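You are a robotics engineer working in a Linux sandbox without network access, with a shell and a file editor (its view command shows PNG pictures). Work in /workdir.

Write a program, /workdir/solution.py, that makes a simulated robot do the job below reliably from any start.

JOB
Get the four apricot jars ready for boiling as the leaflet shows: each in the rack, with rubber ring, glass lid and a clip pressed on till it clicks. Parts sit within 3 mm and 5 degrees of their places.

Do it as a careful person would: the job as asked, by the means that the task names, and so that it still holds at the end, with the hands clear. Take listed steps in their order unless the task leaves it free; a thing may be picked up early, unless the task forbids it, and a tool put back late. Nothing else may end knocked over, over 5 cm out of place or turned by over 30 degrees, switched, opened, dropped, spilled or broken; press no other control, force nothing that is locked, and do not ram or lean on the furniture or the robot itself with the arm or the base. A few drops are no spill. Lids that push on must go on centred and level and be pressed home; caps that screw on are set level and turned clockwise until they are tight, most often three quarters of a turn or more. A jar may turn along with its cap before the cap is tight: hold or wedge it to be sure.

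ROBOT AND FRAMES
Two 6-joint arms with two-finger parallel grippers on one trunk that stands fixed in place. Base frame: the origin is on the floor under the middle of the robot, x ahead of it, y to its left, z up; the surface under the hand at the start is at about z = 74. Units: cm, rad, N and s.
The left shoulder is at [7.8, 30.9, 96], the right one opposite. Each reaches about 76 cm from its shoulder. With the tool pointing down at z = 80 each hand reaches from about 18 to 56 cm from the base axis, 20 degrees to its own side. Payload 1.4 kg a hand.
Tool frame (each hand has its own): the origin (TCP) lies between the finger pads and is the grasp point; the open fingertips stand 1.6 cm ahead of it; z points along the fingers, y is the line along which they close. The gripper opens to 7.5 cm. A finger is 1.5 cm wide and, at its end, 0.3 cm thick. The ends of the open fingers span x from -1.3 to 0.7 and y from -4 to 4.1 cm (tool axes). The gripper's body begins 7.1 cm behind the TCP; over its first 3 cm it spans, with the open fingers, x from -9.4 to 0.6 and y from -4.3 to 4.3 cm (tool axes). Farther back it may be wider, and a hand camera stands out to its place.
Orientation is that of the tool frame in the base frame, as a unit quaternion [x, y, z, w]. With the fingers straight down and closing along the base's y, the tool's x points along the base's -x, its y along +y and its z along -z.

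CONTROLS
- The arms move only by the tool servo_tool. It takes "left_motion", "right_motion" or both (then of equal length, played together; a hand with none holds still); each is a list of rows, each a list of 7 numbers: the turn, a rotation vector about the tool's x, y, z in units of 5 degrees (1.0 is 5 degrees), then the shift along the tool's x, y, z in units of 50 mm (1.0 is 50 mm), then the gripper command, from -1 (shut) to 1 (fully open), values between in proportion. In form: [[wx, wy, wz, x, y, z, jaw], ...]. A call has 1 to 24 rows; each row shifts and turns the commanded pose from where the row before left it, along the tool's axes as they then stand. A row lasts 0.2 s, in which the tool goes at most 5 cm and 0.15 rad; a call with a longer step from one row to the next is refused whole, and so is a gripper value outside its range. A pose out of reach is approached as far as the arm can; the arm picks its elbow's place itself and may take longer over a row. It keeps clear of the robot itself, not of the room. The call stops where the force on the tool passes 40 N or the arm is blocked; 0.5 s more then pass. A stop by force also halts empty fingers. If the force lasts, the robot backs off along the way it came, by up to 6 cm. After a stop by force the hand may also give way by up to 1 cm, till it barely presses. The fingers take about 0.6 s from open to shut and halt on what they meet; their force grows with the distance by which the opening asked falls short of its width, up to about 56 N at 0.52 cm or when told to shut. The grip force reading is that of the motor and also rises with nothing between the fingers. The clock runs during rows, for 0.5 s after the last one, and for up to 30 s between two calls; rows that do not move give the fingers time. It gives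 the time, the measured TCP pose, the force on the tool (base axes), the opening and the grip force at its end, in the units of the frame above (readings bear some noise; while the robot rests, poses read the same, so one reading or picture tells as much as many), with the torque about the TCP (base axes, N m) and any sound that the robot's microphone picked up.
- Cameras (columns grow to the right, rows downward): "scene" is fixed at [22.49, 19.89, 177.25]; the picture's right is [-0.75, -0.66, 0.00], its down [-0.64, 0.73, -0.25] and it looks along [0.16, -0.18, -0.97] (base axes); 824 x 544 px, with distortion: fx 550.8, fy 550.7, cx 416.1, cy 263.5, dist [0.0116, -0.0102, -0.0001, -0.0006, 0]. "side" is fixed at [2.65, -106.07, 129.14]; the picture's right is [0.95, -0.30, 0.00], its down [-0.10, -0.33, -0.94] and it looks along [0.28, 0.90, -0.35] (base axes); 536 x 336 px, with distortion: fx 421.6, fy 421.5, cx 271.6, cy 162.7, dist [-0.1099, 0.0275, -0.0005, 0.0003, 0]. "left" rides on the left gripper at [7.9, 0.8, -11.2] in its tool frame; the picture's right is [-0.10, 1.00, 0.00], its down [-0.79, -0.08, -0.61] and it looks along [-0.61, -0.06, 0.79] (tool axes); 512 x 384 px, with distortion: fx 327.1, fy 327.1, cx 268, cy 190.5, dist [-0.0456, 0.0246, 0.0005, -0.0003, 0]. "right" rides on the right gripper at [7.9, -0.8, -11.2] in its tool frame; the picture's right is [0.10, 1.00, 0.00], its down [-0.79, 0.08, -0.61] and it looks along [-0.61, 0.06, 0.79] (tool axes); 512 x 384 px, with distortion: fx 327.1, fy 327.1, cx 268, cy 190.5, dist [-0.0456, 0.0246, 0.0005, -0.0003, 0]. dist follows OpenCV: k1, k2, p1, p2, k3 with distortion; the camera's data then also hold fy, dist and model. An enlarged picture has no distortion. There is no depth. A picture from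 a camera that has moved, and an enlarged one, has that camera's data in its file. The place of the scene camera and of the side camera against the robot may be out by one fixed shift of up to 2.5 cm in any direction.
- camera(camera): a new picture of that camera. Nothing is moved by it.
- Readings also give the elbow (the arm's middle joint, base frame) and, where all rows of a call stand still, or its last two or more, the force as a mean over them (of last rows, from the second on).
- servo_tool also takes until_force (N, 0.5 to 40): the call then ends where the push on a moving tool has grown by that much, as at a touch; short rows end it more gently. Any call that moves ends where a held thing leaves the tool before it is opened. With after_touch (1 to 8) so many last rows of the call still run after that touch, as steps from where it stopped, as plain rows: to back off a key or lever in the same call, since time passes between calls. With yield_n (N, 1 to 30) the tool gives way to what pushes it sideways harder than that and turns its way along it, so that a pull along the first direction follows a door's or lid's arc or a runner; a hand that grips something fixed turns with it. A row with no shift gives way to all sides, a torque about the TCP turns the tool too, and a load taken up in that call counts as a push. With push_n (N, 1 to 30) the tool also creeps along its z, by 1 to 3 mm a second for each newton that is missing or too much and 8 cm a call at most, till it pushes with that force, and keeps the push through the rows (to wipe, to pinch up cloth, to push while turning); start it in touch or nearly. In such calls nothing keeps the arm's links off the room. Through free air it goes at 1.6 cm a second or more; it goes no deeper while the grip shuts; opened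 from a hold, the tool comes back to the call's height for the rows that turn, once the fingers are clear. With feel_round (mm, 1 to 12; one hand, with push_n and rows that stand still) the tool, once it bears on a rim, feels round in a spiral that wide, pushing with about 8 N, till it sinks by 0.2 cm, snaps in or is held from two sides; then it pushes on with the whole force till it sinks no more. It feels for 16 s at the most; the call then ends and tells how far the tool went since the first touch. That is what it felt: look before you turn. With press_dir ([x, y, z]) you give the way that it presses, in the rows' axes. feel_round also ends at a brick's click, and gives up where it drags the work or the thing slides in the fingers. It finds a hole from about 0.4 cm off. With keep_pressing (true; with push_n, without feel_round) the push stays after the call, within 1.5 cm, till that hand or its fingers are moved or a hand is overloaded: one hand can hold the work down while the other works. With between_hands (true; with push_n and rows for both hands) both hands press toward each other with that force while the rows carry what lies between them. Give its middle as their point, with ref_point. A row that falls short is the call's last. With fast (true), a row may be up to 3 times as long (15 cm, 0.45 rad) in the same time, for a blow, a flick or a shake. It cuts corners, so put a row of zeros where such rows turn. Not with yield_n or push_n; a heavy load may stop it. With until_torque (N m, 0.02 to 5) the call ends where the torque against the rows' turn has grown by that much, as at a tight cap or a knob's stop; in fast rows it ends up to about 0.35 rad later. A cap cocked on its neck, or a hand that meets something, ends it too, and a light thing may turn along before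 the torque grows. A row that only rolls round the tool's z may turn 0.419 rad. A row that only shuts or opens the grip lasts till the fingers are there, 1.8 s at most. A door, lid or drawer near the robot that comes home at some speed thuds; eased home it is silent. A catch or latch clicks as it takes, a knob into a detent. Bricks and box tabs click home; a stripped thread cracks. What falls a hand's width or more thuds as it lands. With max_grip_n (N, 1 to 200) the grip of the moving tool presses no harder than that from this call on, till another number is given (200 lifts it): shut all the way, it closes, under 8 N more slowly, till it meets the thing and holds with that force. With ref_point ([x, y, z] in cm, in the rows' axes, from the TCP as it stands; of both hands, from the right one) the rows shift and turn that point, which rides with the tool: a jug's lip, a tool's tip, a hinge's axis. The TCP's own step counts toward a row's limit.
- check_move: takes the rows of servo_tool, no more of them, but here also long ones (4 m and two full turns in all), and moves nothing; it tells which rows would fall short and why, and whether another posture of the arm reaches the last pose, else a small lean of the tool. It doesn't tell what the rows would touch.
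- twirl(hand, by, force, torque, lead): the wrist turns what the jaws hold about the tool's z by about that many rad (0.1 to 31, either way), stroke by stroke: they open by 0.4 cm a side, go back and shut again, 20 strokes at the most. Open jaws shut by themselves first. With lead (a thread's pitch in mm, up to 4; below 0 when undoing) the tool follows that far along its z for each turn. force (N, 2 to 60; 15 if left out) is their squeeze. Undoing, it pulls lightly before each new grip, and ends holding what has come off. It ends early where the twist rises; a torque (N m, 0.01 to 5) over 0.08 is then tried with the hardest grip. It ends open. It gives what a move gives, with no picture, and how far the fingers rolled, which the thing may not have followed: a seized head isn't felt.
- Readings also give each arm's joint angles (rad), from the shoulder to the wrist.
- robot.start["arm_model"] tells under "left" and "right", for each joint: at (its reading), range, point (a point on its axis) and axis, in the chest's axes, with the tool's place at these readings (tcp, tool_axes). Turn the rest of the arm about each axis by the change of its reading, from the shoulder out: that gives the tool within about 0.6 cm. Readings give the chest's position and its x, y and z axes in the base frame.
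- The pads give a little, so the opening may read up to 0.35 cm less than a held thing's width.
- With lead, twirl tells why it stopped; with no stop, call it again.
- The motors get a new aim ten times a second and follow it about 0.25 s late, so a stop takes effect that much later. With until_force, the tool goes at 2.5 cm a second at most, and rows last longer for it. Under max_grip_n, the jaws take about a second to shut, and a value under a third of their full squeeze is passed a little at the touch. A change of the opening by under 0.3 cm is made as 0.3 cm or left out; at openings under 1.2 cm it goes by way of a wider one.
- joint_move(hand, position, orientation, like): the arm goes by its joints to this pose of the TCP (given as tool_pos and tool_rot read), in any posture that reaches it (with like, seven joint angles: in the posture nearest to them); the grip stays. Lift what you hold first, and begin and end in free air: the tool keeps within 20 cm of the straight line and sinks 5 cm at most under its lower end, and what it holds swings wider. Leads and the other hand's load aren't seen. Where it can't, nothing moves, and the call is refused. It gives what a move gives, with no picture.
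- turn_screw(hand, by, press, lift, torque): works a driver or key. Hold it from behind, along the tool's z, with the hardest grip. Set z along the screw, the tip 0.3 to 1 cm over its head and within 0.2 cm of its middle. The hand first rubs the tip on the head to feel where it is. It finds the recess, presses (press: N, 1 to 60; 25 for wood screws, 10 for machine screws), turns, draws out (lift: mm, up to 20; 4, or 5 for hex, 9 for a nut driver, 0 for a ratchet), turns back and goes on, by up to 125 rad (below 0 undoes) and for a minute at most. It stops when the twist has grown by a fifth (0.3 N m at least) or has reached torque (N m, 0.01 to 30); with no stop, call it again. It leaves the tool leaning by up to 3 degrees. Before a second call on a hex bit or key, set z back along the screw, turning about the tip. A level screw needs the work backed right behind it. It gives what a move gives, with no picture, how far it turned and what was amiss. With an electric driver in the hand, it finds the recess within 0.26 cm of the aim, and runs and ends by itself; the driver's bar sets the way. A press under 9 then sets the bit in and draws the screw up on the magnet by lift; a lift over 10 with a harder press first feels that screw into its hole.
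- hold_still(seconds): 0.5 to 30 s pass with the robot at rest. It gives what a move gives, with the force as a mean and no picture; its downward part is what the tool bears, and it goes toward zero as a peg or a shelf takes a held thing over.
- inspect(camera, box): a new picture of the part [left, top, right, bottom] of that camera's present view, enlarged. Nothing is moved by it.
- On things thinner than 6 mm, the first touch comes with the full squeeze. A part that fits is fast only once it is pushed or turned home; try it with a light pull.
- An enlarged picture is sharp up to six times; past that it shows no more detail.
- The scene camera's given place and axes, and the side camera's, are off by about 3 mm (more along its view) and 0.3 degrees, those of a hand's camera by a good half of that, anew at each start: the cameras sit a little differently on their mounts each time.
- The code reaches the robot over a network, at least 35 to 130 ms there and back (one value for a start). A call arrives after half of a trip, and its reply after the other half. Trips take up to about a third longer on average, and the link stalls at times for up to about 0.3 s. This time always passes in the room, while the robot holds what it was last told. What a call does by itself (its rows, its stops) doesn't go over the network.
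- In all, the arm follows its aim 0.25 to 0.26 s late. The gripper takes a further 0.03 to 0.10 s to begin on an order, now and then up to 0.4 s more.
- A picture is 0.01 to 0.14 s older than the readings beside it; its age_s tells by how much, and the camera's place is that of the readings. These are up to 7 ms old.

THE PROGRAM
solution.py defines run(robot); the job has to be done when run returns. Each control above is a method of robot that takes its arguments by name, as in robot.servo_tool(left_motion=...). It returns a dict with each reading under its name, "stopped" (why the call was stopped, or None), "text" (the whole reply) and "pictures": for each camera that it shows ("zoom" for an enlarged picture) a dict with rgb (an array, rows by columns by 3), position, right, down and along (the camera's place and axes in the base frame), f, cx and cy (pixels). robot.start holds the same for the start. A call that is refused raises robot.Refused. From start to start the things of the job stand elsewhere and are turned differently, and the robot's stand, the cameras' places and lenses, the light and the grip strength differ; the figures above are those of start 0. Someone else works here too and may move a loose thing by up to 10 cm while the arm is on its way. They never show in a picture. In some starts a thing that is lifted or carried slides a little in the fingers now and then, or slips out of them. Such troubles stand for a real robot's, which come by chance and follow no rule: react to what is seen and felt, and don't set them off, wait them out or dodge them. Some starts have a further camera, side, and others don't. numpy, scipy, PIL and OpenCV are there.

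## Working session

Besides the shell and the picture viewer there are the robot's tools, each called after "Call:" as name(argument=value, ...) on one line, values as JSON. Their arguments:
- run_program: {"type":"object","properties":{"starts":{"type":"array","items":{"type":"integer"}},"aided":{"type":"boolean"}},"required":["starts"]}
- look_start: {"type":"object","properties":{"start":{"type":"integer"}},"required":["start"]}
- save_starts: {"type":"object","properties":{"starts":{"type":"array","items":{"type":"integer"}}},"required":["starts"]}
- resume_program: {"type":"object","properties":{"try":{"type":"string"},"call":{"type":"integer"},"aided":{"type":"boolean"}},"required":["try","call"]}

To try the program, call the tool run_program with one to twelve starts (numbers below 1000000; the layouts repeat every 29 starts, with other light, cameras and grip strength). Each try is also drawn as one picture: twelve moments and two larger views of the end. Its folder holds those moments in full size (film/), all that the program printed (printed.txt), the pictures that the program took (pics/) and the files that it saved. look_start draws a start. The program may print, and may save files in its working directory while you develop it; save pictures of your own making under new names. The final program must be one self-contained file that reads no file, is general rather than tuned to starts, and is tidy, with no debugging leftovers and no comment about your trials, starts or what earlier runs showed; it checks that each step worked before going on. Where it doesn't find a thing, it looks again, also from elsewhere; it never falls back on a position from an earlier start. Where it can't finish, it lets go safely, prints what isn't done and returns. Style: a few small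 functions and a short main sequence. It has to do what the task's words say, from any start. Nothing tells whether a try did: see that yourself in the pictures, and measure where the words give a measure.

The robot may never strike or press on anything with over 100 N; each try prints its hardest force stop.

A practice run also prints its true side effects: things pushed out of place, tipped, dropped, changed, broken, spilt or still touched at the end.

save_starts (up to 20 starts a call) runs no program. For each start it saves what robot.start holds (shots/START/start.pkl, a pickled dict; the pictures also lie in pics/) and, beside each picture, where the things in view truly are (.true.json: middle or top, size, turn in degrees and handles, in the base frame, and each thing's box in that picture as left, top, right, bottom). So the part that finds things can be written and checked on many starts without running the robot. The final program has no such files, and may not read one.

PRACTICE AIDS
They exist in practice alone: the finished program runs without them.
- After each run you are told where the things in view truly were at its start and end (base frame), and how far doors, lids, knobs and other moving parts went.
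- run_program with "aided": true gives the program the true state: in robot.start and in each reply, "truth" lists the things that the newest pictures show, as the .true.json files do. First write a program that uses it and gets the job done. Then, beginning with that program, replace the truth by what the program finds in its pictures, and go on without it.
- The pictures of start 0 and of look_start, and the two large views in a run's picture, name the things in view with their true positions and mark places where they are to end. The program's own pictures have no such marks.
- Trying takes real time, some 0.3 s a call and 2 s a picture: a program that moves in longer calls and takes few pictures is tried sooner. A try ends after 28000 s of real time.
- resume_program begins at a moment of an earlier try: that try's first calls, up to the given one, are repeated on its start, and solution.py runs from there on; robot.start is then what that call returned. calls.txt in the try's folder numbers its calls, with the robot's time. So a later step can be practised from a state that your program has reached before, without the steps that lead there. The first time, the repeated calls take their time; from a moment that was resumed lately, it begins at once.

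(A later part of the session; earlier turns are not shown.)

```bash
cd /workdir && sed -n 1140,1470p solution.py
```

```text
# Where the hands may meet: x, y, z, and the thing's tilt (degrees) about the line along which the left hand shuts.
MEETINGS = {"clip": ((33, 39), (-9, -1, 7), (93, 99), (0, -15, -30, -45, -60)),
            "lid": ((33, 39), (7, 11, 15), (93, 99), (82, 90, 98))}
BACK_OUT = shift(-Z * 7)
FLAT_PAD = np.array([0.1, 0, 1.2])
FINGER_LOWS = np.r_[FINGER, [(-7, 0, -6)]]


def grip_at(frame, pad, opening, force, widths):
    return Grip(frame @ shift(-np.array(pad, float)), np.array(pad, float), opening, force, widths)


def clip_by_legs(frame):
    return grip_at(shift(-Z * 0.9) @ frame, (0, 0, 0.75), OPEN, 45, (6.0, 6.9))


def lid_by_rim(frame):
    return grip_at(frame, (0.2, 0, 1.2), OPEN, 20, (5.3, 6.0))


def pinches(strip, flattest):
    """Grips from above on a piece of a lying clip's strip, which runs along the x of that upright frame."""
    return [grip_at(strip @ aim(yaw, 0, Z * 0.3) @ turn(X * roll) @ turn(-Y * lean),
                    (0.05, 0, 1.0), 2.3, 25, (0.05, 1.5))
            for yaw in (0, np.pi) for lean in np.r_[-0.55:flattest:0.1] for roll in (0, 0.2, -0.2, 0.4, -0.4)]


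def threaded(room, thing):
    """Whether a thing is a ring that may lie round a peg."""
    return thing.kind == "ring" and thing.tilt < 28 * DEG and norm((thing.middle - room.rack[:3, 3])[:2]) > 13.5


def grips(room, thing, handover=False):
    """Groups of grips; those of one group leave the same choice of poses for setting the thing down."""
    kind = thing.kind
    if kind == "jar":
        sideways = np.outer([1, -1], [0.6, 0.75, 0.9, 1.05, 1.57, 1.9, 2.2]).ravel()
        leans, height = (sideways, 4.4) if lying(thing) else (np.arange(0.05, 1.4, 0.1), 6.6)
        return [[grip_at(aim(yaw, lean, Z * height), (0, 0, 0), OPEN, 40, (5.1, 6.0)) for yaw in YAWS]
                for lean in leans]
    if kind == "lid":
        return [[lid_by_rim(turn(X * np.pi * overturned(thing)) @ aim(yaw, lean)) for yaw in YAWS]
                for lean in (LEANS[:5] if handover else np.r_[-0.45:0.7:0.1, 0.7:1.1:0.03])]
    if kind == "ring":
        mat = min(room.mats, key=lambda mat: norm(mat[0][:3, 3] - thing.middle))[0] if room.mats else np.eye(4)
        yaws = heading(mat[:3, 0] @ thing.T[:3, :3]) + np.add.outer(np.arange(4) * 90, [0, -12, 12]).ravel() * DEG
        yaws = yaws if threaded(room, thing) else YAWS
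        return [[grip_at(aim(yaw, lean) @ shift(Y * side * 2.67), FLAT_PAD, 1.1, 15, (0.2, 0.8)) for yaw in yaws]
                for lean in LEANS[1:] for side in (1, -1)]
    upward = turn(-X * np.round(np.arctan2(*thing.T[2, 1:3]) / (np.pi / 2)) * np.pi / 2)
    if handover:
        return [[grip for grip in pinches(upward, 0.8) if grip.T[2, 1] > 0 and grip.T[0, 2] * grip.T[0, 0] < -0.1]]
    spans = [clip_by_legs(upward @ aim(yaw, lean)) for yaw in (np.pi / 2, -np.pi / 2) for lean in np.r_[-0.45:1.3:0.1]]
    strips = [upward] + [shift((x, 0, -0.9)) @ upward @ turn(Z * np.pi / 2) for x in (-LEG, LEG)]
    return [[grip] for grip in spans + [grip for strip in strips if lying(thing) for grip in pinches(strip, 1.3)]]


def astride(grip):
    """For a ring: the tool's pose with the open fingers on either side of it, nearer the one opposite the grip."""
    return grip.T @ shift(Y * inv(grip.T)[1, 3] * (1 - 0.5 / 2.67))


def ease(room, arm, T, opening, obstacles):
    """How comfortably the hand stands at T; minus infinity if it cannot."""
    u = arm.solve(T, 0.05)
    if u is None:
        return -np.inf
    tips = apply(T, np.concatenate([(FINGER_LOWS + Y * opening / 2) * [1, side, 1] for side in (1, -1)]))
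    fingers, body = clearance(T, opening, obstacles)
    height = (tips[:, 2] - room.floor(tips)).min()
    under_trunk = tips[:, 0].min() < TRUNK_FRONT + arm.error[9] + 0.5
    if fingers < 0.25 - room.unease or body < 0.8 - room.unease or height < -0.55 or under_trunk:
        return -np.inf
    margin = np.minimum(u - LOWEST, HIGHEST - u).min()
    return (1.5 * min(fingers, 1.2) + 0.5 * min(body, 3) + 2 * min(height, 0.1) + 4 * min(margin, 0.35)
            - 0.3 * abs(u[4]) - 0.2 * abs(u[5]) + room.unease * RANDOM.standard_normal())


def best(options, rate):
    """The highest rating and the option that has it."""
    return max(((rate(option), option) for option in options), key=lambda rated: rated[0], default=(-np.inf, None))


def best_goal(room, arm, thing, held, opening, goals):
    """The best of the goals for a thing whose pose in the tool's frame is held."""
    obstacles = room.obstacles(thing, *room.beneath(goals[0][:3, 3]))
    return best(goals, lambda goal: ease(room, arm, goal @ inv(held), opening, obstacles))


def plan_move(room, arm, thing, goals):
    """The best way for one arm to take a thing to one of the goals (None: to the other hand)."""
    obstacles, moves = room.obstacles(thing, *room.beneath(thing.middle)), []

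    def rate(grip):
        rating = ease(room, arm, thing.T @ grip.T, grip.opening, obstacles)
        if thing.kind != "clip":
            rating -= 1.5 * abs(np.arcsin(grip.T[2, 0]) * (1 if overturned(thing) else -1) - 0.35)
        elif lying(thing):
            rating -= 4 * abs(grip.T[2, 2]) + abs(grip.T[1, 0] + 0.25) + abs(apply(grip.T, grip.pad)[0])
        if threaded(room, thing):
            rating = min(rating, ease(room, arm, thing.T @ astride(grip), OPEN, obstacles))
        elif thing.kind == "ring":
            rating += 4 * (apply(thing.T @ grip.T, grip.pad) - thing.middle)[2]
        return rating

    for group in grips(room, thing, handover=goals is None):
        rating, grip = best(group, rate)
        if rating > -np.inf:
            end, goal = (0, None) if goals is None else best_goal(room, arm, thing, inv(grip.T), grip.opening, goals)
            moves.append(Move(rating + end, arm, thing, grip, goals, goal))
    rating, move = best(moves, lambda move: move.rating)
    return move if rating > -np.inf else None


def best_move(room, moves):
    return best(filter(None, moves), lambda move: move.rating + (move.arm is room.left))[1]


def turned(T, kind):
    """The poses that are as good as T for that kind of thing."""
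    return [T @ turn(Z * yaw) for yaw in ((0, np.pi) if kind == "clip" else YAWS)]


def plan_direct(room, thing, holder):
    """The move that ends in the holder, for an overturned thing by way of both hands."""
    if overturned(thing):
        return plan_move(room, room.right, thing, None)
    seats = turned(room.seat(thing.kind, holder), thing.kind)
    return best_move(room, [plan_move(room, arm, thing, seats) for arm in (room.left, room.right)])


def free_spots(room, thing, near):
    """Flat, empty places between the mats' outer edges, the nearest first."""
    corners = [apply(frame, CUBE * np.r_[half, 0]) for frame, half in room.mats] + [apply(room.rack, circle(11, 0))]
    hull = cv2.convexHull(np.float32(np.concatenate(corners)[:, :2]))
    taken = cKDTree(np.concatenate([room.obstacles(thing)] + room.pegs)[:, :2])
    radius, spots = 5.0 if thing.kind == "jar" else 4.0, []
    for spot in sorted(np.mgrid[20:66:1.5, -40:56:1.5, 0:1].reshape(3, -1).T, key=lambda spot: norm(spot[:2] - near)):
        if (cv2.pointPolygonTest(hull, spot[:2].tolist(), True) > 2 and taken.query(spot[:2])[0] > radius + 1.5
                and all(norm(spot - other) > 5 for other in spots)):
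            heights = room.floor(spot + circle(radius, 0, 16))
            if np.ptp(heights) == 0 and heights[0] != PLATE:
                spots.append(spot)
                yield spot + Z * heights[0]


def stagings(room, thing, spot):
    """Sets of resting poses at a spot from which the thing is easier to take, the most useful first."""
    kind, ahead = thing.kind, heading(spot - (room.left if thing.kind == "jar" else room.right).base)
    if kind != "clip":
        sets = [[rot(Z * yaw) for yaw in YAWS]]
        if kind == "jar" and lying(thing):
            sets.append([rot(Z * (ahead + way)) @ rot(X * np.pi / 2) @ rot(Z * yaw)
                         for way in (0, np.pi) for yaw in YAWS])
    elif lying(thing):
        sets = [[rot(Z * (ahead + yaw * DEG)) @ rot(X * np.pi / 2) @ rot(Z * flip)
                 for yaw in yaws for flip in (0, np.pi)]
                for yaws in ((180, 160, 200), (135, 225), (110, 250), (80, 280))]
    else:
        rolls = np.array([80, 68, 58]) if thing.tilt < 1 else np.array([100, 112, 122])
        sets = [[rot(Z * yaw) @ rot(X * way * roll * DEG) for yaw in YAWS for way in (1, -1)] for roll in rolls]
    sets.append([rot(Z * yaw) @ thing.T[:3, :3] for yaw in YAWS])
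    return [[resting(kind, R, spot) for R in turns] for turns in sets]


def settled(kind, T):
    """How a thing comes to rest when let go at T: a clip that leans far enough falls on its side."""
    if kind == "lid":
        return resting(kind, rot(X * np.pi * overturned(Thing(kind, T))), Thing(kind, T).foot)
    if kind != "clip" or not lying(Thing(kind, T)):
        return T
    back = unit(T[:3, 2] * [1, 1, 0])
    return resting(kind, np.c_[np.cross(Z, back), Z, back], Thing(kind, T).foot)


def plan_detour(room, thing, holder):
    """A move to a free spot, if possible to one from which the thing can go straight to the holder."""
    arms = (room.left, room.right)[::1 if thing.kind in ("jar", "ring") else -1]
    near = {"jar": (42, 30), "ring": (42, 30), "lid": (37, 0), "clip": (38, -22)}[thing.kind]
    moves, start = [], thing.T
    for arm, spot in itertools.product(arms, list(itertools.islice(free_spots(room, thing, near), 5))):
        move = next(filter(None, (plan_move(room, arm, thing, goals) for goals in stagings(room, thing, spot))), None)
        if move:
            thing.T = settled(thing.kind, move.goal)
            onward, thing.T = plan_direct(room, thing, holder), start
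            if onward:
                return move
            moves.append(move)
    return moves[0] if moves else None


def plan(room, kind, holder):
    """The next move towards getting a thing of that kind into the holder; None if none can be taken."""
    things = room.loose(kind)
    stray = [thing for thing in things if norm((thing.middle - room.rack[:3, 3])[:2]) < 11.5]
    for choice in (stray, things):
        move = best_move(room, [plan_direct(room, thing, holder) for thing in choice])
        move = move or next(filter(None, (plan_detour(room, thing, holder) for thing in choice)), None)
        if move:
            return move
    return None


def plan_nudge(room, thing):
    """An arm, and its pose in the thing's frame, whose closing fingers push a leaning ring or lid uphill."""
    uphill, obstacles = unit(thing.T[2, :3] * [1, 1, 0]), room.obstacles(thing, *room.beneath(thing.middle))
    middle = 0.5 * uphill + Z * 0.3 * (thing.kind == "lid")
    options = [(arm, aim(yaw, lean, middle) @ shift(-FLAT_PAD))
               for arm in (room.left, room.right) for yaw in YAWS for lean in LEANS[1:8]]
    rating, option = best([(arm, T) for arm, T in options if abs(T[:3, 1] @ uphill) > 0.5], lambda option: (
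        ease(room, option[0], thing.T @ option[1], OPEN, obstacles)
        + 4 * abs(option[1][:3, 1] @ uphill) - 2 * option[1][2, 2]))
    return option if rating > -np.inf else None


def plan_take(room, holder):
    """The left hand's grip for the right hand's load, and its goals: the seat, or else a place on the table."""
    load, hand = room.right.load, apply(shift(Z * 100) @ inv(room.right.load.T), HAND_SHAPE)
    stands = ([T for yaw in (75, 90, 105) for T in turned(resting(load.kind, rot(Z * yaw * DEG), spot), load.kind)]
              for spot in free_spots(room, load, (38, -2)))
    if load.kind == "clip":
        options = [clip_by_legs(aim(np.pi / 2, lean)) for lean in LEANS]
    else:
        options = [lid_by_rim(aim(heading(way * load.T[1, :3]), lean)) for lean in LEANS[2:] for way in (1, -1)]
    for goals in itertools.chain([turned(room.seat(load.kind, holder), load.kind)], itertools.islice(stands, 5)):
        rating, grip = best(options, lambda grip: (
            best_goal(room, room.left, load, inv(grip.T), OPEN, goals)[0] + 1.5 * grip.T[2, 0]
            + 3 * min(*clearance(shift(Z * 100) @ grip.T, OPEN, hand), 1)))
        if rating > -np.inf:
            return grip, goals
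    raise Trouble("the left hand has no place for a %s" % load.kind)


def plan_meeting(room, grip):
    """A pose in which the right hand holds its load out, so that the left hand can come down on it with that grip."""
    load, obstacles = room.right.load, room.obstacles()

    def rate(T):
        if room.right.solve(T, 0.1) is None or room.right.solve(T @ BACK_OUT, -0.03) is None:
            return -np.inf
        take, higher, hover = [shift(Z * up) @ T @ load.T @ grip.T for up in (0, 3, HOVER)]
        eases = [ease(room, room.right, T, 1, obstacles),
                 *[ease(room, room.left, U, OPEN, obstacles) for U in (take, hover)],
                 2 + 0.4 * clearance(T @ BACK_OUT, 4, obstacles)[1]]
        return min(eases) + min(*clearance(higher, OPEN, apply(T, HAND_SHAPE)), 2) - 1.5 * take[2, 2]

    rating, T = best([pose(rot(Z * yaw) @ rot(grip.T[:3, 1] * tilt * DEG), place) @ inv(load.T)
                      for *place, tilt in itertools.product(*MEETINGS[load.kind]) for yaw in YAWS], rate)
    if rating == -np.inf:
        raise Trouble("the %s cannot be handed over" % load.kind)
    return T


def raised(arm, T, height):
    """A pose within reach at that height, above T or a little nearer to the shoulder."""
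    inward = unit((arm.base - T[:3, 3]) * [1, 1, 0])
    for back, tip in ((0, 0), (3, 0), (0, 0.2), (6, 0), (0, 0.4), (10, 0), (15, 0), (6, 0.4)):
        via = pose(rot(np.cross(Z, inward) * tip) @ T[:3, :3], T[:3, 3] + Z * (height - T[2, 3]) + inward * back)
        if arm.solve(via, 0.03) is not None:
            return [via]
    return []


def leeway(arm, T, obstacles):
    """Least distance from the hand at T and its load to the obstacles (a tree of points)."""
    load = obstacles.query(apply(T, arm.load.points), distance_upper_bound=4)[0].min() if arm.load else np.inf
    return min(*clearance(T, arm.width, obstacles.data), load)


def straight_ways(arm, goal):
    """Paths to a pose: the direct one, and others that go up first and come down last."""
    for height in (0, 86, 91, 96, 101, 106):
        vias = [via for T in (arm.T, goal) if T[2, 3] < height - 1 for via in raised(arm, T, height)]
        if vias or not height:
            yield arm.path(vias + [goal])


def roundabout_ways(arm, goal):
    """Paths to a pose by way of raised postures that are picked at random."""
    up, down = [raised(arm, T, 92) if T[2, 3] < 91 else [] for T in (arm.T, goal)]
    middle = (arm.u + arm.path([goal])[-1]) / 2
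    for u in np.clip(middle + RANDOM.normal(0, 0.4, (80, 6)), LOWEST + 0.2, HIGHEST - 0.2):
        via = arm.model(u, arm.slack, arm.error)
        if 92 < via[2, 3] < 110 and via[2, 2] < 0.1:
            with contextlib.suppress(Trouble):
                yield arm.path(up + [via] + down + [goal])


def travel(room, arm, goal):
    """Go to a pose by a way that keeps the hand and its load clear of everything."""
    if norm(arm.T - goal) < 0.01:
        return
    arm.resync()
    obstacles = cKDTree(np.r_[room.obstacles(), apply(arm.other.T, HAND_SHAPE)])

    def rate(path):
        gaps = np.array([leeway(arm, arm.model(u, arm.slack, arm.error), obstacles)
                         for a, b in zip([arm.u] + path, path) for u in ((a + b) / 2, b)])
        clear = gaps.min() >= min(0.6, gaps[0], gaps[-1]) - 0.3
        return -(np.maximum(3 - gaps, 0) ** 3).sum() - 0.1 * len(path) if clear else -np.inf

    rating, path = best(straight_ways(arm, goal), rate)
    if rating == -np.inf:
        rating, path = best(roundabout_ways(arm, goal), rate)
    if rating == -np.inf:
        raise Trouble("the %s hand has no clear way" % arm.side)
    if arm.follow(path) or norm(arm.miss(goal)) > 3:
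        raise Trouble("the %s hand was held up on its way" % arm.side)


# ---------------------------------------------------------------- getting to know the arms

SIGHTINGS = 7
TELLING = np.array([1.5, 1.5, 1.5, 1, 1, 0.6])
SEARCH_SPOTS = np.array([(24, 26, MAT), (24, -2, MAT), (24, -26, MAT), (45, -25, MAT), (62, -15, MAT), (45, 5, MAT),
                         (62, 25, MAT), (45, 40, MAT)])


def park(room, arm):
    if room.rack is None:
        arm.resync()
        arm.go(PARK[arm.side])
    elif norm(arm.miss(PARK[arm.side])) > 6:
        travel(room, arm, PARK[arm.side])


def find_fingers(arm):
    """Correct the camera's mount by where the open fingers show in its picture."""
    tips = search(arm.look(apply(arm.T, CUBE * [1, 4.8, 2])), "fingers", [arm.T], 0.8, [0.003] * 3 + [0.4] * 3)
    if tips.score > 0.45:
        arm.mount = inv(tips.T) @ arm.T @ arm.mount
```

```bash
cd /workdir && sed -n 1540,1997p solution.py; ls runs/070_start1036/pics | tail -12; sed -n 268,556p solution.py
```

```text
GATE = {"jar": 3.6, "ring": 1.5, "lid": 1.8, "clip": 3.0}
TIP = np.array([0.1, 0, 1.55])
PUSHES = list(range(8, 30, 3))


def close_up(arm, kind, T):
    return arm.look(Thing(kind, T).middle + CUBE * [4.3, 4.3, 4.5 if kind == "jar" else 2])


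def locate(arm, kind, T, within=1.5, others=()):
    """The thing expected at T, or else in one of the other poses, as the hand's camera sees it from here.
    None if two pictures do not show it."""
    for _ in range(2):
        view = close_up(arm, kind, T)
        thing = search(view, kind, [T], within, CLOSELY)
        if len(others) and thing.score < 0.45:
            thing = likeliest_of([thing, search(view, kind, [T, *others], within, FREELY)])
        if kind == "lid" and rides_high(view, thing):
            thing.T = thing.T @ turn(X * np.pi)
        if thing.score > SURE:
            return thing
    return None


def expect(arm, thing, within):
    seen = locate(arm, thing.kind, thing.T, within)
    if seen is None:
        raise Trouble("a %s is not where it was seen" % thing.kind)
    return seen


def vantage(room, arm, hover, points, share):
    """The nearest pose behind or before a hover from which the hand's camera sees that share of the points."""
    ahead, obstacles = unit((hover @ arm.mount)[:3, 2] * [1, 1, 0]), cKDTree(room.obstacles())

    def rate(T):
        way = norm(T - hover)
        free = way == 0 or arm.solve(T, 0.03) is not None and leeway(arm, T, obstacles) > 1.2
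        return min(arm.sees(T, points, 8).mean(), share) - 0.015 * way - (not free)

    return best([shift(Z * up - ahead * back) @ hover for back in range(-4, 21, 2) for up in (0, 4)], rate)[1]


def sink(arm, T, point, height):
    """From a hover, bring a point of the hand to that height straight above where T has it."""
    for limit in (1.5 * DEG, 2.3 * DEG):
        if arm.skew(T, point) > limit:
            arm.go(arm.above(T, point, max(height + 1.5, -arm.miss(T, point)[2])))
    above = arm.above(T, point, height)
    stopped = arm.stroke(above, point)
    arm.trim(above, point)
    return stopped


def lower(arm, T, point, gate, short=0.6):
    """Straight down from a hover till the point of the hand is where T has it, lined up at the gate's height."""
    stopped = sink(arm, T, point, gate) or arm.stroke(T, point, speed=0.7)
    if not stopped and arm.miss(T, point)[2] < -0.15:
        stopped = arm.stroke(T, point)
    if stopped or arm.miss(T, point)[2] < -short:
        raise Trouble("the %s hand met something on its way down" % arm.side)
    arm.trim(T, point, tries=2)


def rise(arm, height, point=(0, 0, 0)):
    arm.stroke(shift(Z * height) @ arm.T, point, speed=1.5)
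    arm.resync()


def sits(thing, seat, play):
    """Whether a thing is level and down in its seat, and no farther than play from its middle."""
    off = thing.middle - Thing(thing.kind, seat).middle
    return norm(off[:2]) < play and abs(off[2]) < 0.85 and thing.tilt < 4.5 * DEG


def found_seated(room, thing):
    """Note a thing as seated if it turns out to sit in a holder that was left in doubt."""
    for holder in list(room.touched):
        if room.due(holder) == thing.kind != "clip" and sits(thing, room.seat(thing.kind, holder), 0.7):
            room.settle(thing, holder)
    return thing.holder is not None


def approach(room, arm, thing, T, pad):
    """Hover over a thing with the hand at T in its frame; tells whether it lies as was thought, and within reach."""
    travel(room, arm, vantage(room, arm, arm.above(thing.T @ T, pad, HOVER), thing.points, IN_VIEW[thing.kind]))
    turns = [R for R in rests(thing.kind) if thing.kind == "clip" or R[:, 2] @ thing.T[:3, 2] > 0.5]
    seen = locate(arm, thing.kind, thing.T, 2.5, [resting(thing.kind, R, thing.foot) for R in turns])
    if seen is None or any(clash(seen, other) for other in room.things if other is not thing):
        room.failures.append(thing)
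        raise Trouble("a %s is not where it was seen" % thing.kind)
    change, thing.T, thing.score = inv(thing.T) @ seen.T, seen.T, seen.score
    unchanged = norm(change[:3, 3]) < 2 and norm(rotvec(change)) < 14 * DEG
    return not found_seated(room, thing) and unchanged and arm.solve(thing.T @ T, -0.04) is not None


def shove(arm):
    """Close the fingers just to the width of the ring or lid between them, which centres it in the hand, and rise."""
    arm.jaws(2 * RIM, rows=2)
    arm.jaws(6.6)
    rise(arm, 3.0, FLAT_PAD)


def straighten(room, thing, holder):
    """Nudge a ring or a lid that hangs askew on the jar, so that it drops into place; False if none does."""
    askew = norm((thing.middle - room.seat(thing.kind, holder)[:3, 3])) < 1.6 and 3 * DEG < thing.tilt < 25 * DEG
    nudge = askew and thing.nudges < 4 and plan_nudge(room, thing)
    if not nudge:
        return False
    (arm, T), leaning = nudge, thing.T[:3, 2]
    thing.nudges += 1
    park(room, arm.other)
    arm.jaws(OPEN)
    if approach(room, arm, thing, T, FLAT_PAD) and norm(thing.T[:3, 2] - leaning) < 5 * DEG:
        lower(arm, thing.T @ shift(-apply(T, FLAT_PAD) * [1, 1, 0]) @ T, FLAT_PAD, 2.0)
        arm.trim(thing.T @ T, FLAT_PAD, tries=2)
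        shove(arm)
        arm.jaws(OPEN)
        rise(arm, 3.0, FLAT_PAD)
        approach(room, arm, thing, T, FLAT_PAD)
    return True


def open_gap(arm, ring, grip):
    """Push a ring against its peg, so that a finger fits in on the other side."""
    lower(arm, ring.T @ astride(grip), FLAT_PAD, 2.0)
    shove(arm)
    arm.jaws(grip.opening)
    arm.go(arm.above(ring.T @ grip.T, grip.pad, 4.5))
    arm.stroke(arm.above(ring.T @ grip.T, grip.pad, 2.5), grip.pad)
    ring.T = expect(arm, ring, 1.5).T


def take_hold(room, arm, thing, grip):
    """Shut the fingers on a thing; from here on it is the arm's load."""
    arm.jaws(0, grip.force)
    if not grip.widths[0] < arm.width < grip.widths[1]:
        room.failures.extend([thing] * (arm.width < grip.widths[0]))
        arm.jaws(grip.opening, rows=2)
        raise Trouble("the fingers missed a %s" % thing.kind)
    held = inv(arm.T) @ thing.T
    if thing.kind == "clip":
        across = held[:3, np.abs(held[1, :3]).argmax()]
        held = shift(grip.pad) @ turn(np.cross(across, Y) * np.sign(across[1])) @ shift(-grip.pad) @ held
    arm.source = thing
    arm.load, arm.grip = Thing(thing.kind, shift(-Y * apply(held @ grip.T, grip.pad)[1]) @ held), grip
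    room.things = [other for other in room.things if other is not thing]


def pick(room, arm, thing, grip):
    """Lift a thing; False if it lay otherwise than was thought, so that the move has to be planned again."""
    tight = threaded(room, thing)
    arm.jaws(OPEN if tight else grip.opening)
    if not approach(room, arm, thing, astride(grip) if tight else grip.T, grip.pad):
        return False
    if tight:
        open_gap(arm, thing, grip)
    elif thing.kind != "jar":
        sink(arm, thing.T @ grip.T, grip.pad, 3.0)
        seen = locate(arm, thing.kind, thing.T, 1.0)
        if seen is None and not approach(room, arm, thing, grip.T, grip.pad):
            return False
        thing.T = (seen or thing).T
        if arm.solve(thing.T @ grip.T, -0.04) is None:
            return False
    lower(arm, thing.T @ grip.T, grip.pad, 1.5 if tight else 2.5)
    take_hold(room, arm, thing, grip)
    rise(arm, 4.0, grip.pad)
    return True


def draw_nearer(room, thing):
    """Slide a lid or a clip that lies too far for a grip towards the shoulder, with the shut fingers pressed on it."""
    arm = min((room.left, room.right), key=lambda arm: norm(arm.base - thing.middle))
    inward, obstacles = unit((arm.base - thing.middle) * [1, 1, 0]), room.obstacles(thing)
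    top = thing.T[:3, 3] + (inward + Z * 0.6) * (thing.kind == "lid")
    touches = [aim(heading(-inward), lean, top) @ turn(Z * roll) @ shift(-TIP)
               for lean in LEANS for roll in (0, 0.8, -0.8, 1.5, -1.5)]
    rating, T = best(touches, lambda T: ease(room, arm, T, 0, obstacles) + T[2, 2] ** 2)
    if rating == -np.inf or thing.kind in ("jar", "ring"):
        room.failures.extend(room.loose(thing.kind))
        raise Trouble("no %s can be taken" % thing.kind)
    park(room, arm.other)
    arm.jaws(OPEN)
    before = thing.middle
    if not approach(room, arm, thing, inv(thing.T) @ T, TIP) and thing.kind == "clip":
        return
    T = shift(thing.middle - before) @ T
    arm.jaws(0, 10)
    lower(arm, T, TIP, 2.0)
    arm.go(shift(-Z * 2.5) @ T, shift(inward * 5.5 - Z * 2.5) @ T, speed=1)
    rise(arm, HOVER, TIP)
    thing.T = shift(inward * 4.5) @ thing.T


def check_load(arm):
    """See how the load sits in the fingers now."""
    load, T, pad = arm.load, arm.T, shift(arm.grip.pad)
    view = close_up(arm, load.kind, T @ load.T)
    slides = ([np.eye(4)] + [shift(way) for way in (0.6 * X, -0.6 * X, -0.6 * Z, 0.6 * Z, 1.2 * Z)]
              + [pad @ turn(axis * angle) @ inv(pad) for axis in ([Y, X] if load.kind == "ring" else [Y])
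                 for angle in (0.2, -0.2, 0.45, -0.45)])
    fits = [fit(view, load.kind, T @ slide @ load.T, [0.05, 0.08, 0.05, 0.3, 0.08, 0.3], T[:3, :3]) for slide in slides]
    seen = max(fits, key=lambda thing: thing.score + 0.03 * (thing is fits[0]))
    if seen.score < 0.17 or seen.colour < 0.06 or arm.width < arm.grip.widths[0]:
        raise Trouble("a %s has slipped in the fingers" % load.kind)
    load.T = inv(T) @ seen.T


def hold_over(room, arm, goal):
    travel(room, arm, arm.above(goal @ inv(arm.load.T), arm.load.T[:3, 3], HOVER + (arm.load.kind == "clip")))
    check_load(arm)


def carry(room, arm, goals):
    """Bring the load over the handiest of the goals, and return that one."""
    rating, goal = best_goal(room, arm, arm.load, arm.load.T, arm.grip.opening, goals)
    if rating == -np.inf:
        raise Trouble("the %s cannot be set down as it is held" % arm.load.kind)
    hold_over(room, arm, goal)
    return goal


def release(room, arm):
    """Let go of the load and rise; it is a loose thing again."""
    thing = Thing(arm.load.kind, arm.T @ arm.load.T, 1.0)
    arm.jaws(max(arm.grip.opening, 1.6), rows=2)
    arm.load = None
    room.things.append(thing)
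    rise(arm, HOVER - 0.5, arm.grip.pad)
    return thing


def set_down(room, arm, goals):
    goal = carry(room, arm, goals)
    lower(arm, goal @ inv(arm.load.T), arm.load.T[:3, 3], 2.5)
    thing = release(room, arm)
    thing.T = settled(thing.kind, goal)


def hand_over(room, holder):
    """Pass the load from the right hand to the left, which takes it the right way up; returns its goals."""
    giver, taker = room.right, room.left
    check_load(giver)
    grip, goals = plan_take(room, holder)
    travel(room, giver, plan_meeting(room, grip))
    check_load(giver)
    thing = Thing(giver.load.kind, giver.T @ giver.load.T)
    taker.jaws(OPEN)
    travel(room, taker, taker.above(thing.T @ grip.T, grip.pad, HOVER))
    thing = expect(taker, thing, 2.5)
    sink(taker, thing.T @ grip.T, grip.pad, 3.5)
    thing = expect(taker, thing, 1.0)
    lower(taker, thing.T @ grip.T, grip.pad, 2.5)
    take_hold(room, taker, thing, grip)
    giver.jaws(max(giver.grip.opening, 4.0), rows=2)
    giver.load = None
    giver.go(giver.T @ BACK_OUT, speed=2)
    park(room, giver)
    return goals


# ---------------------------------------------------------------- putting the jars together

def true_seat(room, arm, kind, holder):
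    """The seat's place as the hand's camera shows it: by the rack's holes for a jar, else by the part below."""
    seat = room.seat(kind, holder)[:3, 3]
    if kind == "jar":
        travel(room, arm, vantage(room, arm, arm.T, apply(room.rack, DISC), 0.6))
        sighting = sight_rack(room, arm, 0.3)
        place = sighting and apply(arm.T @ arm.mount @ inv(sighting[0]), seat)
    else:
        below = room.stack(holder)[-1]
        if kind == "lid":
            travel(room, arm, vantage(room, arm, arm.T, below.points, 0.55))
        seen, top = locate(arm, below.kind, below.T, 1.0), JAR_TOP * (below.kind == "jar")
        level = seen and seen.tilt < 5.5 * DEG
        place = apply(seen.T, Z * top) + Z * (SEAT[kind] - SEAT[below.kind] - top) if level else None
    if place is None or norm(place - seat) > 1.3:
        room.doubt(holder)
        raise Trouble("the seat for a %s is not where it was" % kind)
    return place


def press(arm):
    """Give the held clip short, straight pushes, each harder than the last, till it is heard to snap on."""
    point = arm.load.T[:3, 3]
    arm.stroke(shift(-Z * 0.8) @ arm.T, point)
    start, touch = arm.u, arm.T
    for count in range(1, len(PUSHES) + 1):
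        rising = PUSHES[:count]
        stopped = arm.bear(start, point, rising + rising[-1:] + rising[::-1])
        if arm.snapped or stopped or norm(arm.miss(touch, point)[:2]) > 0.75:
            break
    arm.bear(start, point, (not stopped) * np.array([5, 2, 0, 0]))


def slip_over(arm, T):
    """Lower the held clip till it hovers just over the lid's middle; False if a leg lands on the lid's edge."""
    hooks, middle, close = apply(arm.load.T, -Z * 2.1), arm.load.T[:3, 3], shift(Z * 0.4) @ T
    sink(arm, T, hooks, GATE["clip"])
    for goal, point, short in ((arm.above(T, hooks, 1.1), hooks, 0.6), (close, middle, 1.3)):
        stopped, miss = arm.stroke(goal, point, speed=0.7), arm.miss(goal, point)
        if stopped or miss[2] < -short or norm(miss[:2]) > 0.7:
            return False
    arm.trim(close, middle, tries=3)
    return True


def snap_on(room, arm, holder, goal):
    """Line the clip up from close above and press it on. It only takes in the lid's very middle."""
    arm.snapped, nudge = False, np.zeros(3)
    along, across = iter([0, 0.15, -0.15, 0.28, -0.28]), iter([0, 0.2, -0.2])
    while np.isfinite(nudge).all():
        sink(arm, goal @ inv(arm.load.T), arm.load.T[:3, 3], GATE["clip"] + 0.5)
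        check_load(arm)
        goal = pose(goal[:3, :3], true_seat(room, arm, "clip", holder))
        if slip_over(arm, goal @ shift(nudge) @ inv(arm.load.T)):
            press(arm)
            nudge[1] = next(across, np.nan)
        else:
            nudge[0] = next(along, np.nan)
        if arm.snapped:
            return
        rise(arm, GATE["clip"] + 1.0 + (goal - arm.T @ arm.load.T)[2, 3], arm.load.T[:3, 3])
    raise Trouble("a clip did not snap on")


def seat_load(room, arm, holder):
    """Bring the load down into its seat, a clip till it snaps on; returns its pose there."""
    kind = arm.load.kind
    goal = carry(room, arm, turned(room.seat(kind, holder), kind))
    goal = pose(goal[:3, :3], true_seat(room, arm, kind, holder))
    if norm((goal - arm.T @ arm.load.T)[:2, 3]) > 1.6:
        hold_over(room, arm, goal)
    room.touched.add(holder)
    if kind == "clip":
        snap_on(room, arm, holder, goal)
    else:
        lower(arm, shift(Z * DROP[kind]) @ goal @ inv(arm.load.T), arm.load.T[:3, 3], GATE[kind], SHORT[kind])
    return goal


def install(room, arm, holder):
    """Put the load in its seat and check that it sits there. If it lies askew it counts as loose."""
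< truncated lines 346-458 >
...r boiling.")
769_scene.json
769_scene.png
770_zoom.json
770_zoom.png
771_zoom.json
771_zoom.png
775_scene.json
775_scene.png
776_zoom.json
776_zoom.png
777_zoom.json
777_zoom.png
BACKLASH = np.array([0.0033, 0.0008, 0.0005, 0.0004, 0.0013, 0.0002])
SHOULDER_TILT = -0.0165
# Expected size of an arm's errors: the joints' zeros, the turn and shift of the shoulder, and those of the hand.
ERROR_SIZE = np.r_[[0.015] * 3, [0.05] * 3, [0.004, 0.005, 0.001], [1.5, 1.5, 0.7], [0.007] * 3, [0.1] * 3]


def forward(u, base):
    R = rot(Z * u[0])
    p = base + R @ X * SHOULDER_OUT
    for angle, link in zip(u[1:4], (Z * UPPER_ARM, FOREARM, Z * WRIST)):
        R = R @ rot(Y * angle)
        p = p + R @ link
    R = R @ rot(X * u[4]) @ rot(Z * u[5])
    return pose(R, p + R @ HAND)


def inverse(T, base):
    """Joint angles for a tool pose, or None if it is too far."""
    w = T[:3, 3] - T[:3, :3] @ HAND - base
    swing = heading(w)
    R = rot(-Z * swing) @ T[:3, :3]
    pitch = np.arctan2(R[0, 2], R[2, 2]) % (2 * np.pi)
    r, z = np.hypot(*w[:2]) - SHOULDER_OUT - WRIST * np.sin(pitch), w[2] - WRIST * np.cos(pitch)
    fore = norm(FOREARM)
    bend = (r * r + z * z - UPPER_ARM ** 2 - fore ** 2) / (2 * UPPER_ARM * fore)
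    if abs(bend) > 1:
        return None
    shoulder = np.arctan2(r, z) - np.arctan2(fore * np.sqrt(1 - bend ** 2), UPPER_ARM + fore * bend)
    elbow = np.arccos(bend) - np.arctan2(FOREARM[0], FOREARM[2])
    return np.array([swing, shoulder, elbow, pitch - shoulder - elbow,
                     -np.arcsin(np.clip(R[1, 2], -1, 1)), np.arctan2(R[1, 0], R[1, 1])])


def bending(u, slack):
    """How far weight and backlash set the links off the motors' angles."""
    upper, fore, hand = np.sin(np.cumsum(u[1:4]) - [0, 0.24, 0])
    sideways = np.sin(u[4]) * np.cos(u[1:4].sum())
    return np.array([0, 4.4 * upper + 6.4 * fore, 4 * fore, 9.5 * hand, 8 * sideways, 0]) / 1000 - BACKLASH * slack


class Arm:
    """One arm. Its poses are true poses in the room, not the motors' readings."""

    def __init__(self, robot, side):
        self.robot, self.side = robot, side
        self.base = np.array(robot.start["chest position"]) + robot.start["arm_model"][side]["point"][0]
        self.base[2] = robot.start["chest position"][2]
        self.error = np.zeros(len(ERROR_SIZE))
        self.sightings = []
        self.way, self.slack = np.zeros(6, int), np.zeros(6)
        self.lead = np.outer([0, 1, -1], FRICTION)  # indexed by a joint's way: at rest, forward, backward
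        self.asked, self.white, self.snapped = OPEN, np.zeros(3), False
        self.load, self.grip, self.source, self.other = None, None, None, None
        self.take(robot.start)
        self.command, self.unsure = self.read, True
        self.wide = View(robot.start["pictures"][side])
        self.mount = inv(self.read) @ self.wide.given

    def take(self, reply):
        """Note the readings. The joint angles are refined by the tool's pose, which reads finer."""
        self.reply, self.width = reply, reply[self.side + "_width"]
        self.snapped |= "snap" in reply["text"]
        self.read = pose(Rotation.from_quat(reply[self.side + "_tool_rot"]).as_matrix(), reply[self.side + "_tool_pos"])
        sign = 1 if self.side == "right" else -1
        angles = np.delete(reply[self.side + "_joint angles"], 2)
        self.u = (angles - np.eye(6)[4] * np.pi / 2) * [sign, 1, 1, 1, sign, sign]
        self.steady(self.u, 0.004)

    def steady(self, expected, spread):
        """Weigh the pose's noisy reading against the expected joint angles, unless the two are far apart."""
        def errors(change):
            gap = inv(self.read) @ forward(self.u + change, self.base)
            return np.r_[gap[:3, 3] / 0.05, rotvec(gap) / 0.001, (self.u + change - expected) / spread]

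        change = step_to_zero(errors, 6)
        self.u = self.u + change * (norm(errors(change)[:3]) < 6)

    def shoulder(self, error):
        return pose(rot(error[6:9] + Y * SHOULDER_TILT), self.base + error[9:12])

    def model(self, u, slack, error):
        links = forward(u + error[:6] + bending(u, slack), 0)
        return self.shoulder(error) @ links @ pose(rot(error[12:15]), error[15:])

    @property
    def T(self):
        return self.model(self.u, self.slack, self.error)

    def solve(self, T, margin=0.0):
        """Motor angles that put the tool at T, or None."""
        error = self.error
        u = inverse(inv(self.shoulder(error)) @ T @ inv(pose(rot(error[12:15]), error[15:])), 0)
        if u is None:
            return None
        u = u - error[:6] - bending(u - error[:6], self.slack)
        return u if (u > LOWEST + margin).all() and (u < HIGHEST - margin).all() else None

    def misfit(self, sighting, error):
        u, slack, seen, root = sighting
        gap = seen @ self.model(u, slack, error) @ self.mount
        return root @ np.r_[cv2.Rodrigues(gap[:3, :3])[0].ravel(), gap[:3, 3]]

    def learn(self, camera, weight):
        """Refit the arm's errors to one more sighting of its camera's true pose; False if that is far off the rest."""
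        if self.sightings and norm((camera - self.T @ self.mount)[:2, 3]) > 1.2:
            return False
        spread = inv(weight) + np.diag([0.0012] * 3 + [0.05] * 3) ** 2
        self.sightings.append((self.u, self.slack, inv(camera), np.linalg.cholesky(inv(spread)).T))

        def errors(error):
            return np.concatenate([error / ERROR_SIZE] + [self.misfit(sighting, error) for sighting in self.sightings])

        self.error = least_squares(errors, self.error, x_scale=ERROR_SIZE, max_nfev=6).x
        return True

    def look(self, points=None):
        """A picture from the hand's camera, enlarged on the given points."""
        self.wide.T = self.T @ self.mount
        if points is None:
            return View(self.robot.camera(camera=self.side)["pictures"][self.side], self.wide.T, self.white)
        zoom = self.robot.inspect(camera=self.side, box=self.wide.box(points))["pictures"]["zoom"]
        return View(zoom, self.wide.T, self.white)

    def sees(self, T, points, border):
        """Which points the hand's camera has in its picture, and not behind a held lid, with the tool at T."""
        view = View(self.wide.picture, T @ self.mount)
        pixels = view.project(points)
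        if self.load and self.load.kind == "lid":
            lid = apply(T, self.load.middle)
            return view.inside(pixels, border) & (norm(view.at_height(pixels, lid[2]) - lid, axis=1) > RIM)
        return view.inside(pixels, border)

    def line(self, start, goal, speed):
        """Joint angles along a straight line, or else a curve within reach, that starts and ends gently."""
        A, B = forward(start, self.base), forward(goal, self.base)
        spin = (goal[0] - goal[5]) - (start[0] - start[5])
        spin += wrap(heading(B[:3, 1]) - heading(A[:3, 1]) - spin) if abs(A[2, 1]) + abs(B[2, 1]) < 0.7 else 0
        level = pose(rot(-Z * spin) @ B[:3, :3], B[:3, 3])
        length = max(norm(B[:3, 3] - A[:3, 3]), 36 * np.hypot(spin, norm(rotvec(inv(A) @ level))),
                     25 * np.abs(goal - start).max())
        count = int(1.3 * length / speed) + 2
        steps = np.arange(1, count + 1) / count
        steps -= 0.8 * np.sin(2 * np.pi * steps) / (2 * np.pi) * min(1.0, 4 / count + 0.3)
        path = []
        for t in steps:
            T = between(A, level, t)
            path.append(inverse(pose(rot(Z * spin * t) @ T[:3, :3], T[:3, 3]), self.base))
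        low, high = np.minimum(LOWEST, start) - 0.04, np.maximum(HIGHEST, start) + 0.04
        if any(u is None or (u < low).any() or (u > high).any() for u in path):
            return [start + t * (goal - start) for t in steps]
        return path

    def send(self, poses, **options):
        """Lead the commanded pose through poses; tells whether the robot stopped short."""
        jaw = 2 * self.asked / OPEN - 1
        rows = []
        for goal in poses:
            start, step = self.command, inv(self.command) @ goal
            parts = int(max(norm(step[:3, 3]) / 4.8, norm(rotvec(step)) / 0.145)) + 1
            for k in range(parts):
                T = between(start, goal, (k + 1) / parts)
                step, self.command = inv(self.command) @ T, T
                rows.append([float(v) for v in (*rotvec(step) / (5 * DEG), *step[:3, 3] / 5, jaw)])
        for k in range(0, len(rows), 24):
            self.take(self.robot.servo_tool(**{self.side + "_motion": rows[k:k + 24]}, **options))
            stopped = self.reply["stopped"] or "out of reach" in self.reply["text"]
            if stopped:
                self.other.take(self.reply)
                for arm in (self, self.other):
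                    arm.command, arm.unsure = arm.read, True
                return stopped
        return False

    def levers(self, u, point):
        """How far (m a rad) each joint moves a point of the hand."""
        places = np.array([apply(forward(u + 1e-4 * nudge, self.base), point) for nudge in np.eye(7, 6)])
        return (places[:6] - places[6]) / 1e-2

    def led(self, u, way):
        """The command that brings the joints to u in these ways, against their friction and a jar's weight."""
        lead = self.lead[way, range(6)]
        lead[1] *= 0.35 + norm((forward(u, self.base)[:3, 3] - self.base)[:2]) / 65
        if self.load and self.load.kind == "jar":
            lead += JAR_WEIGHT * self.levers(u, self.load.middle)[:, 2] / STIFFNESS
        lead[2] = max(lead[2], 0.3 - u[2])
        return forward(u + lead, self.base)

    def follow(self, path):
        """Run along joint angles, and learn from a short, free move how far the commands have to lead."""
        start, last, way, run, poses = self.u, self.u, self.way * [1, 0, 0, 1, 1, 1], np.zeros(6), []
        for u in path:
            step = np.where(np.abs(u - last) > 0.0007, u - last, 0)
            run = np.where(step * way < 0, 0, run) + np.abs(step)
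            way, last = np.where(step == 0, way, np.sign(step)).astype(int), last + step
            poses.append(self.led(last, way))
        stopped = self.send(poses + poses[-1:])
        if not stopped:
            self.steady(last, np.where(run > 0, ON_THE_MOVE, AT_REST))
        self.slack = np.where((way != 0) & ((np.abs(self.u - start) > 0.002) | (run > 0.02)), way, self.slack)
        if not self.unsure and len(path) <= 6 and last[1] - self.u[1] < 0.015:
            telling = np.where(way == 0, self.way == 0, run > BREAKAWAY)
            lead = self.lead[way, range(6)] + 0.6 * telling * np.clip(last - self.u, -0.014, 0.014)
            self.lead[way, range(6)] = way * FRICTION + np.clip(lead - way * FRICTION, -LEAD_RANGE, LEAD_RANGE)
        self.way = way
        return stopped

    def path(self, goals, speed=3.5):
        """Joint angles along straight lines through the goals (speed in cm a row)."""
        path = [self.u]
        for T in goals:
            u = self.solve(T, -0.04)
            if u is None:
                raise Trouble("the %s hand cannot reach %s" % (self.side, T[:3, 3].round(1)))
            path += self.line(path[-1], u, speed)
        return path[1:]

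    def go(self, *goals, speed=3.5):
        return self.follow(self.path(goals, speed))

    def bend(self, start, T, point, joints):
        """Angles that bring a point of the hand to its place at T by the given joints alone."""
        u, level = start.copy(), [1, 1, 1 in joints]
        for _ in range(3):
            slack = np.where(np.abs(u - start) > 0.002, np.sign(u - start), self.slack)

            def gap(change):
                now = self.model(u + change @ np.eye(6)[joints], slack, self.error)
                return np.r_[(apply(T, point) - apply(now, point)) * level,
                             cv2.Rodrigues(T[:3, :3] @ now[:3, :3].T)[0].ravel() * [1, 1, 5]]

            u[joints] += step_to_zero(gap, len(joints))
        return u

    def above(self, T, point, height):
        """The pose from which a stroke of that height ends at T."""
        u = self.solve(T, -0.04)
        if u is None:
            raise Trouble("the %s hand cannot reach %s" % (self.side, T[:3, 3].round(1)))
        u = self.bend(u, shift(Z * height) @ T, point, STROKE)
        return self.model(np.clip(u, LOWEST, HIGHEST), self.slack, self.error)

    def skew(self, T, point):
        """By how much the hand would stand askew at T after a stroke."""
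        return norm(rotvec(inv(T) @ self.model(self.bend(self.u, T, point, STROKE), self.slack, self.error)))

    def stroke(self, T, point=(0, 0, 0), speed=1.0):
        """A short, exact way up or down. The elbow sticks and slips in small moves, so it stays put."""
        change = self.bend(self.u, T, point, STROKE) - self.u
        change[(change * self.way < 0) & (np.abs(change) < 0.003)] = 0
        count = int(norm(self.miss(T, point)) / speed) + 1
        return self.follow([self.u + change * (k + 1) / count for k in range(count)])

    def trim(self, T, point=(0, 0, 0), within=0.07, tries=4):
        """Take out what is left of the level miss with the wrist alone."""
        for _ in range(tries):
            if norm(self.miss(T, point)[:2]) < within and abs(rotvec(T @ inv(self.T))[2]) < 1.0 * DEG:
                break
            self.follow([self.bend(self.u, T, point, STROKE[1:])])

    def bear(self, start, point, forces):
        """Push down with a point of the hand, each soft joint led past its start by its share of the force.
        A push that is too much for the wrist is slanted along the hand."""
        levers, poses = self.levers(start, point), []
        for force in forces:
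            torques = levers @ (-Z * force)
            excess = torques[3:5] - np.clip(torques[3:5], -WRIST_TORQUE, WRIST_TORQUE)
            torques -= levers[:, :2] @ np.linalg.solve(levers[3:5, :2], excess)
            poses.append(forward(start + self.lead[0] + torques / STIFFNESS, self.base))
        return self.send(poses)

    def miss(self, T, point=(0, 0, 0)):
        return apply(T, point) - apply(self.T, point)

    def jaws(self, width, force=200, rows=1):
        self.asked, before = float(np.clip(width, 0, OPEN)), self.u
        self.send([self.command] * rows, max_grip_n=force)
        self.steady(before, AT_REST)

    def resync(self):
        """In free air, after a stop: command the present pose outright, so that the command is known again."""
        if self.unsure:
            with contextlib.suppress(self.robot.Refused):
                position, quaternion = self.command[:3, 3], Rotation.from_matrix(self.command[:3, :3]).as_quat()
                self.take(self.robot.joint_move(hand=self.side, position=position.tolist(),
                                                orientation=quaternion.tolist()))
                self.unsure = False


# ---------------------------------------------------------------- the things and the room they leave
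```

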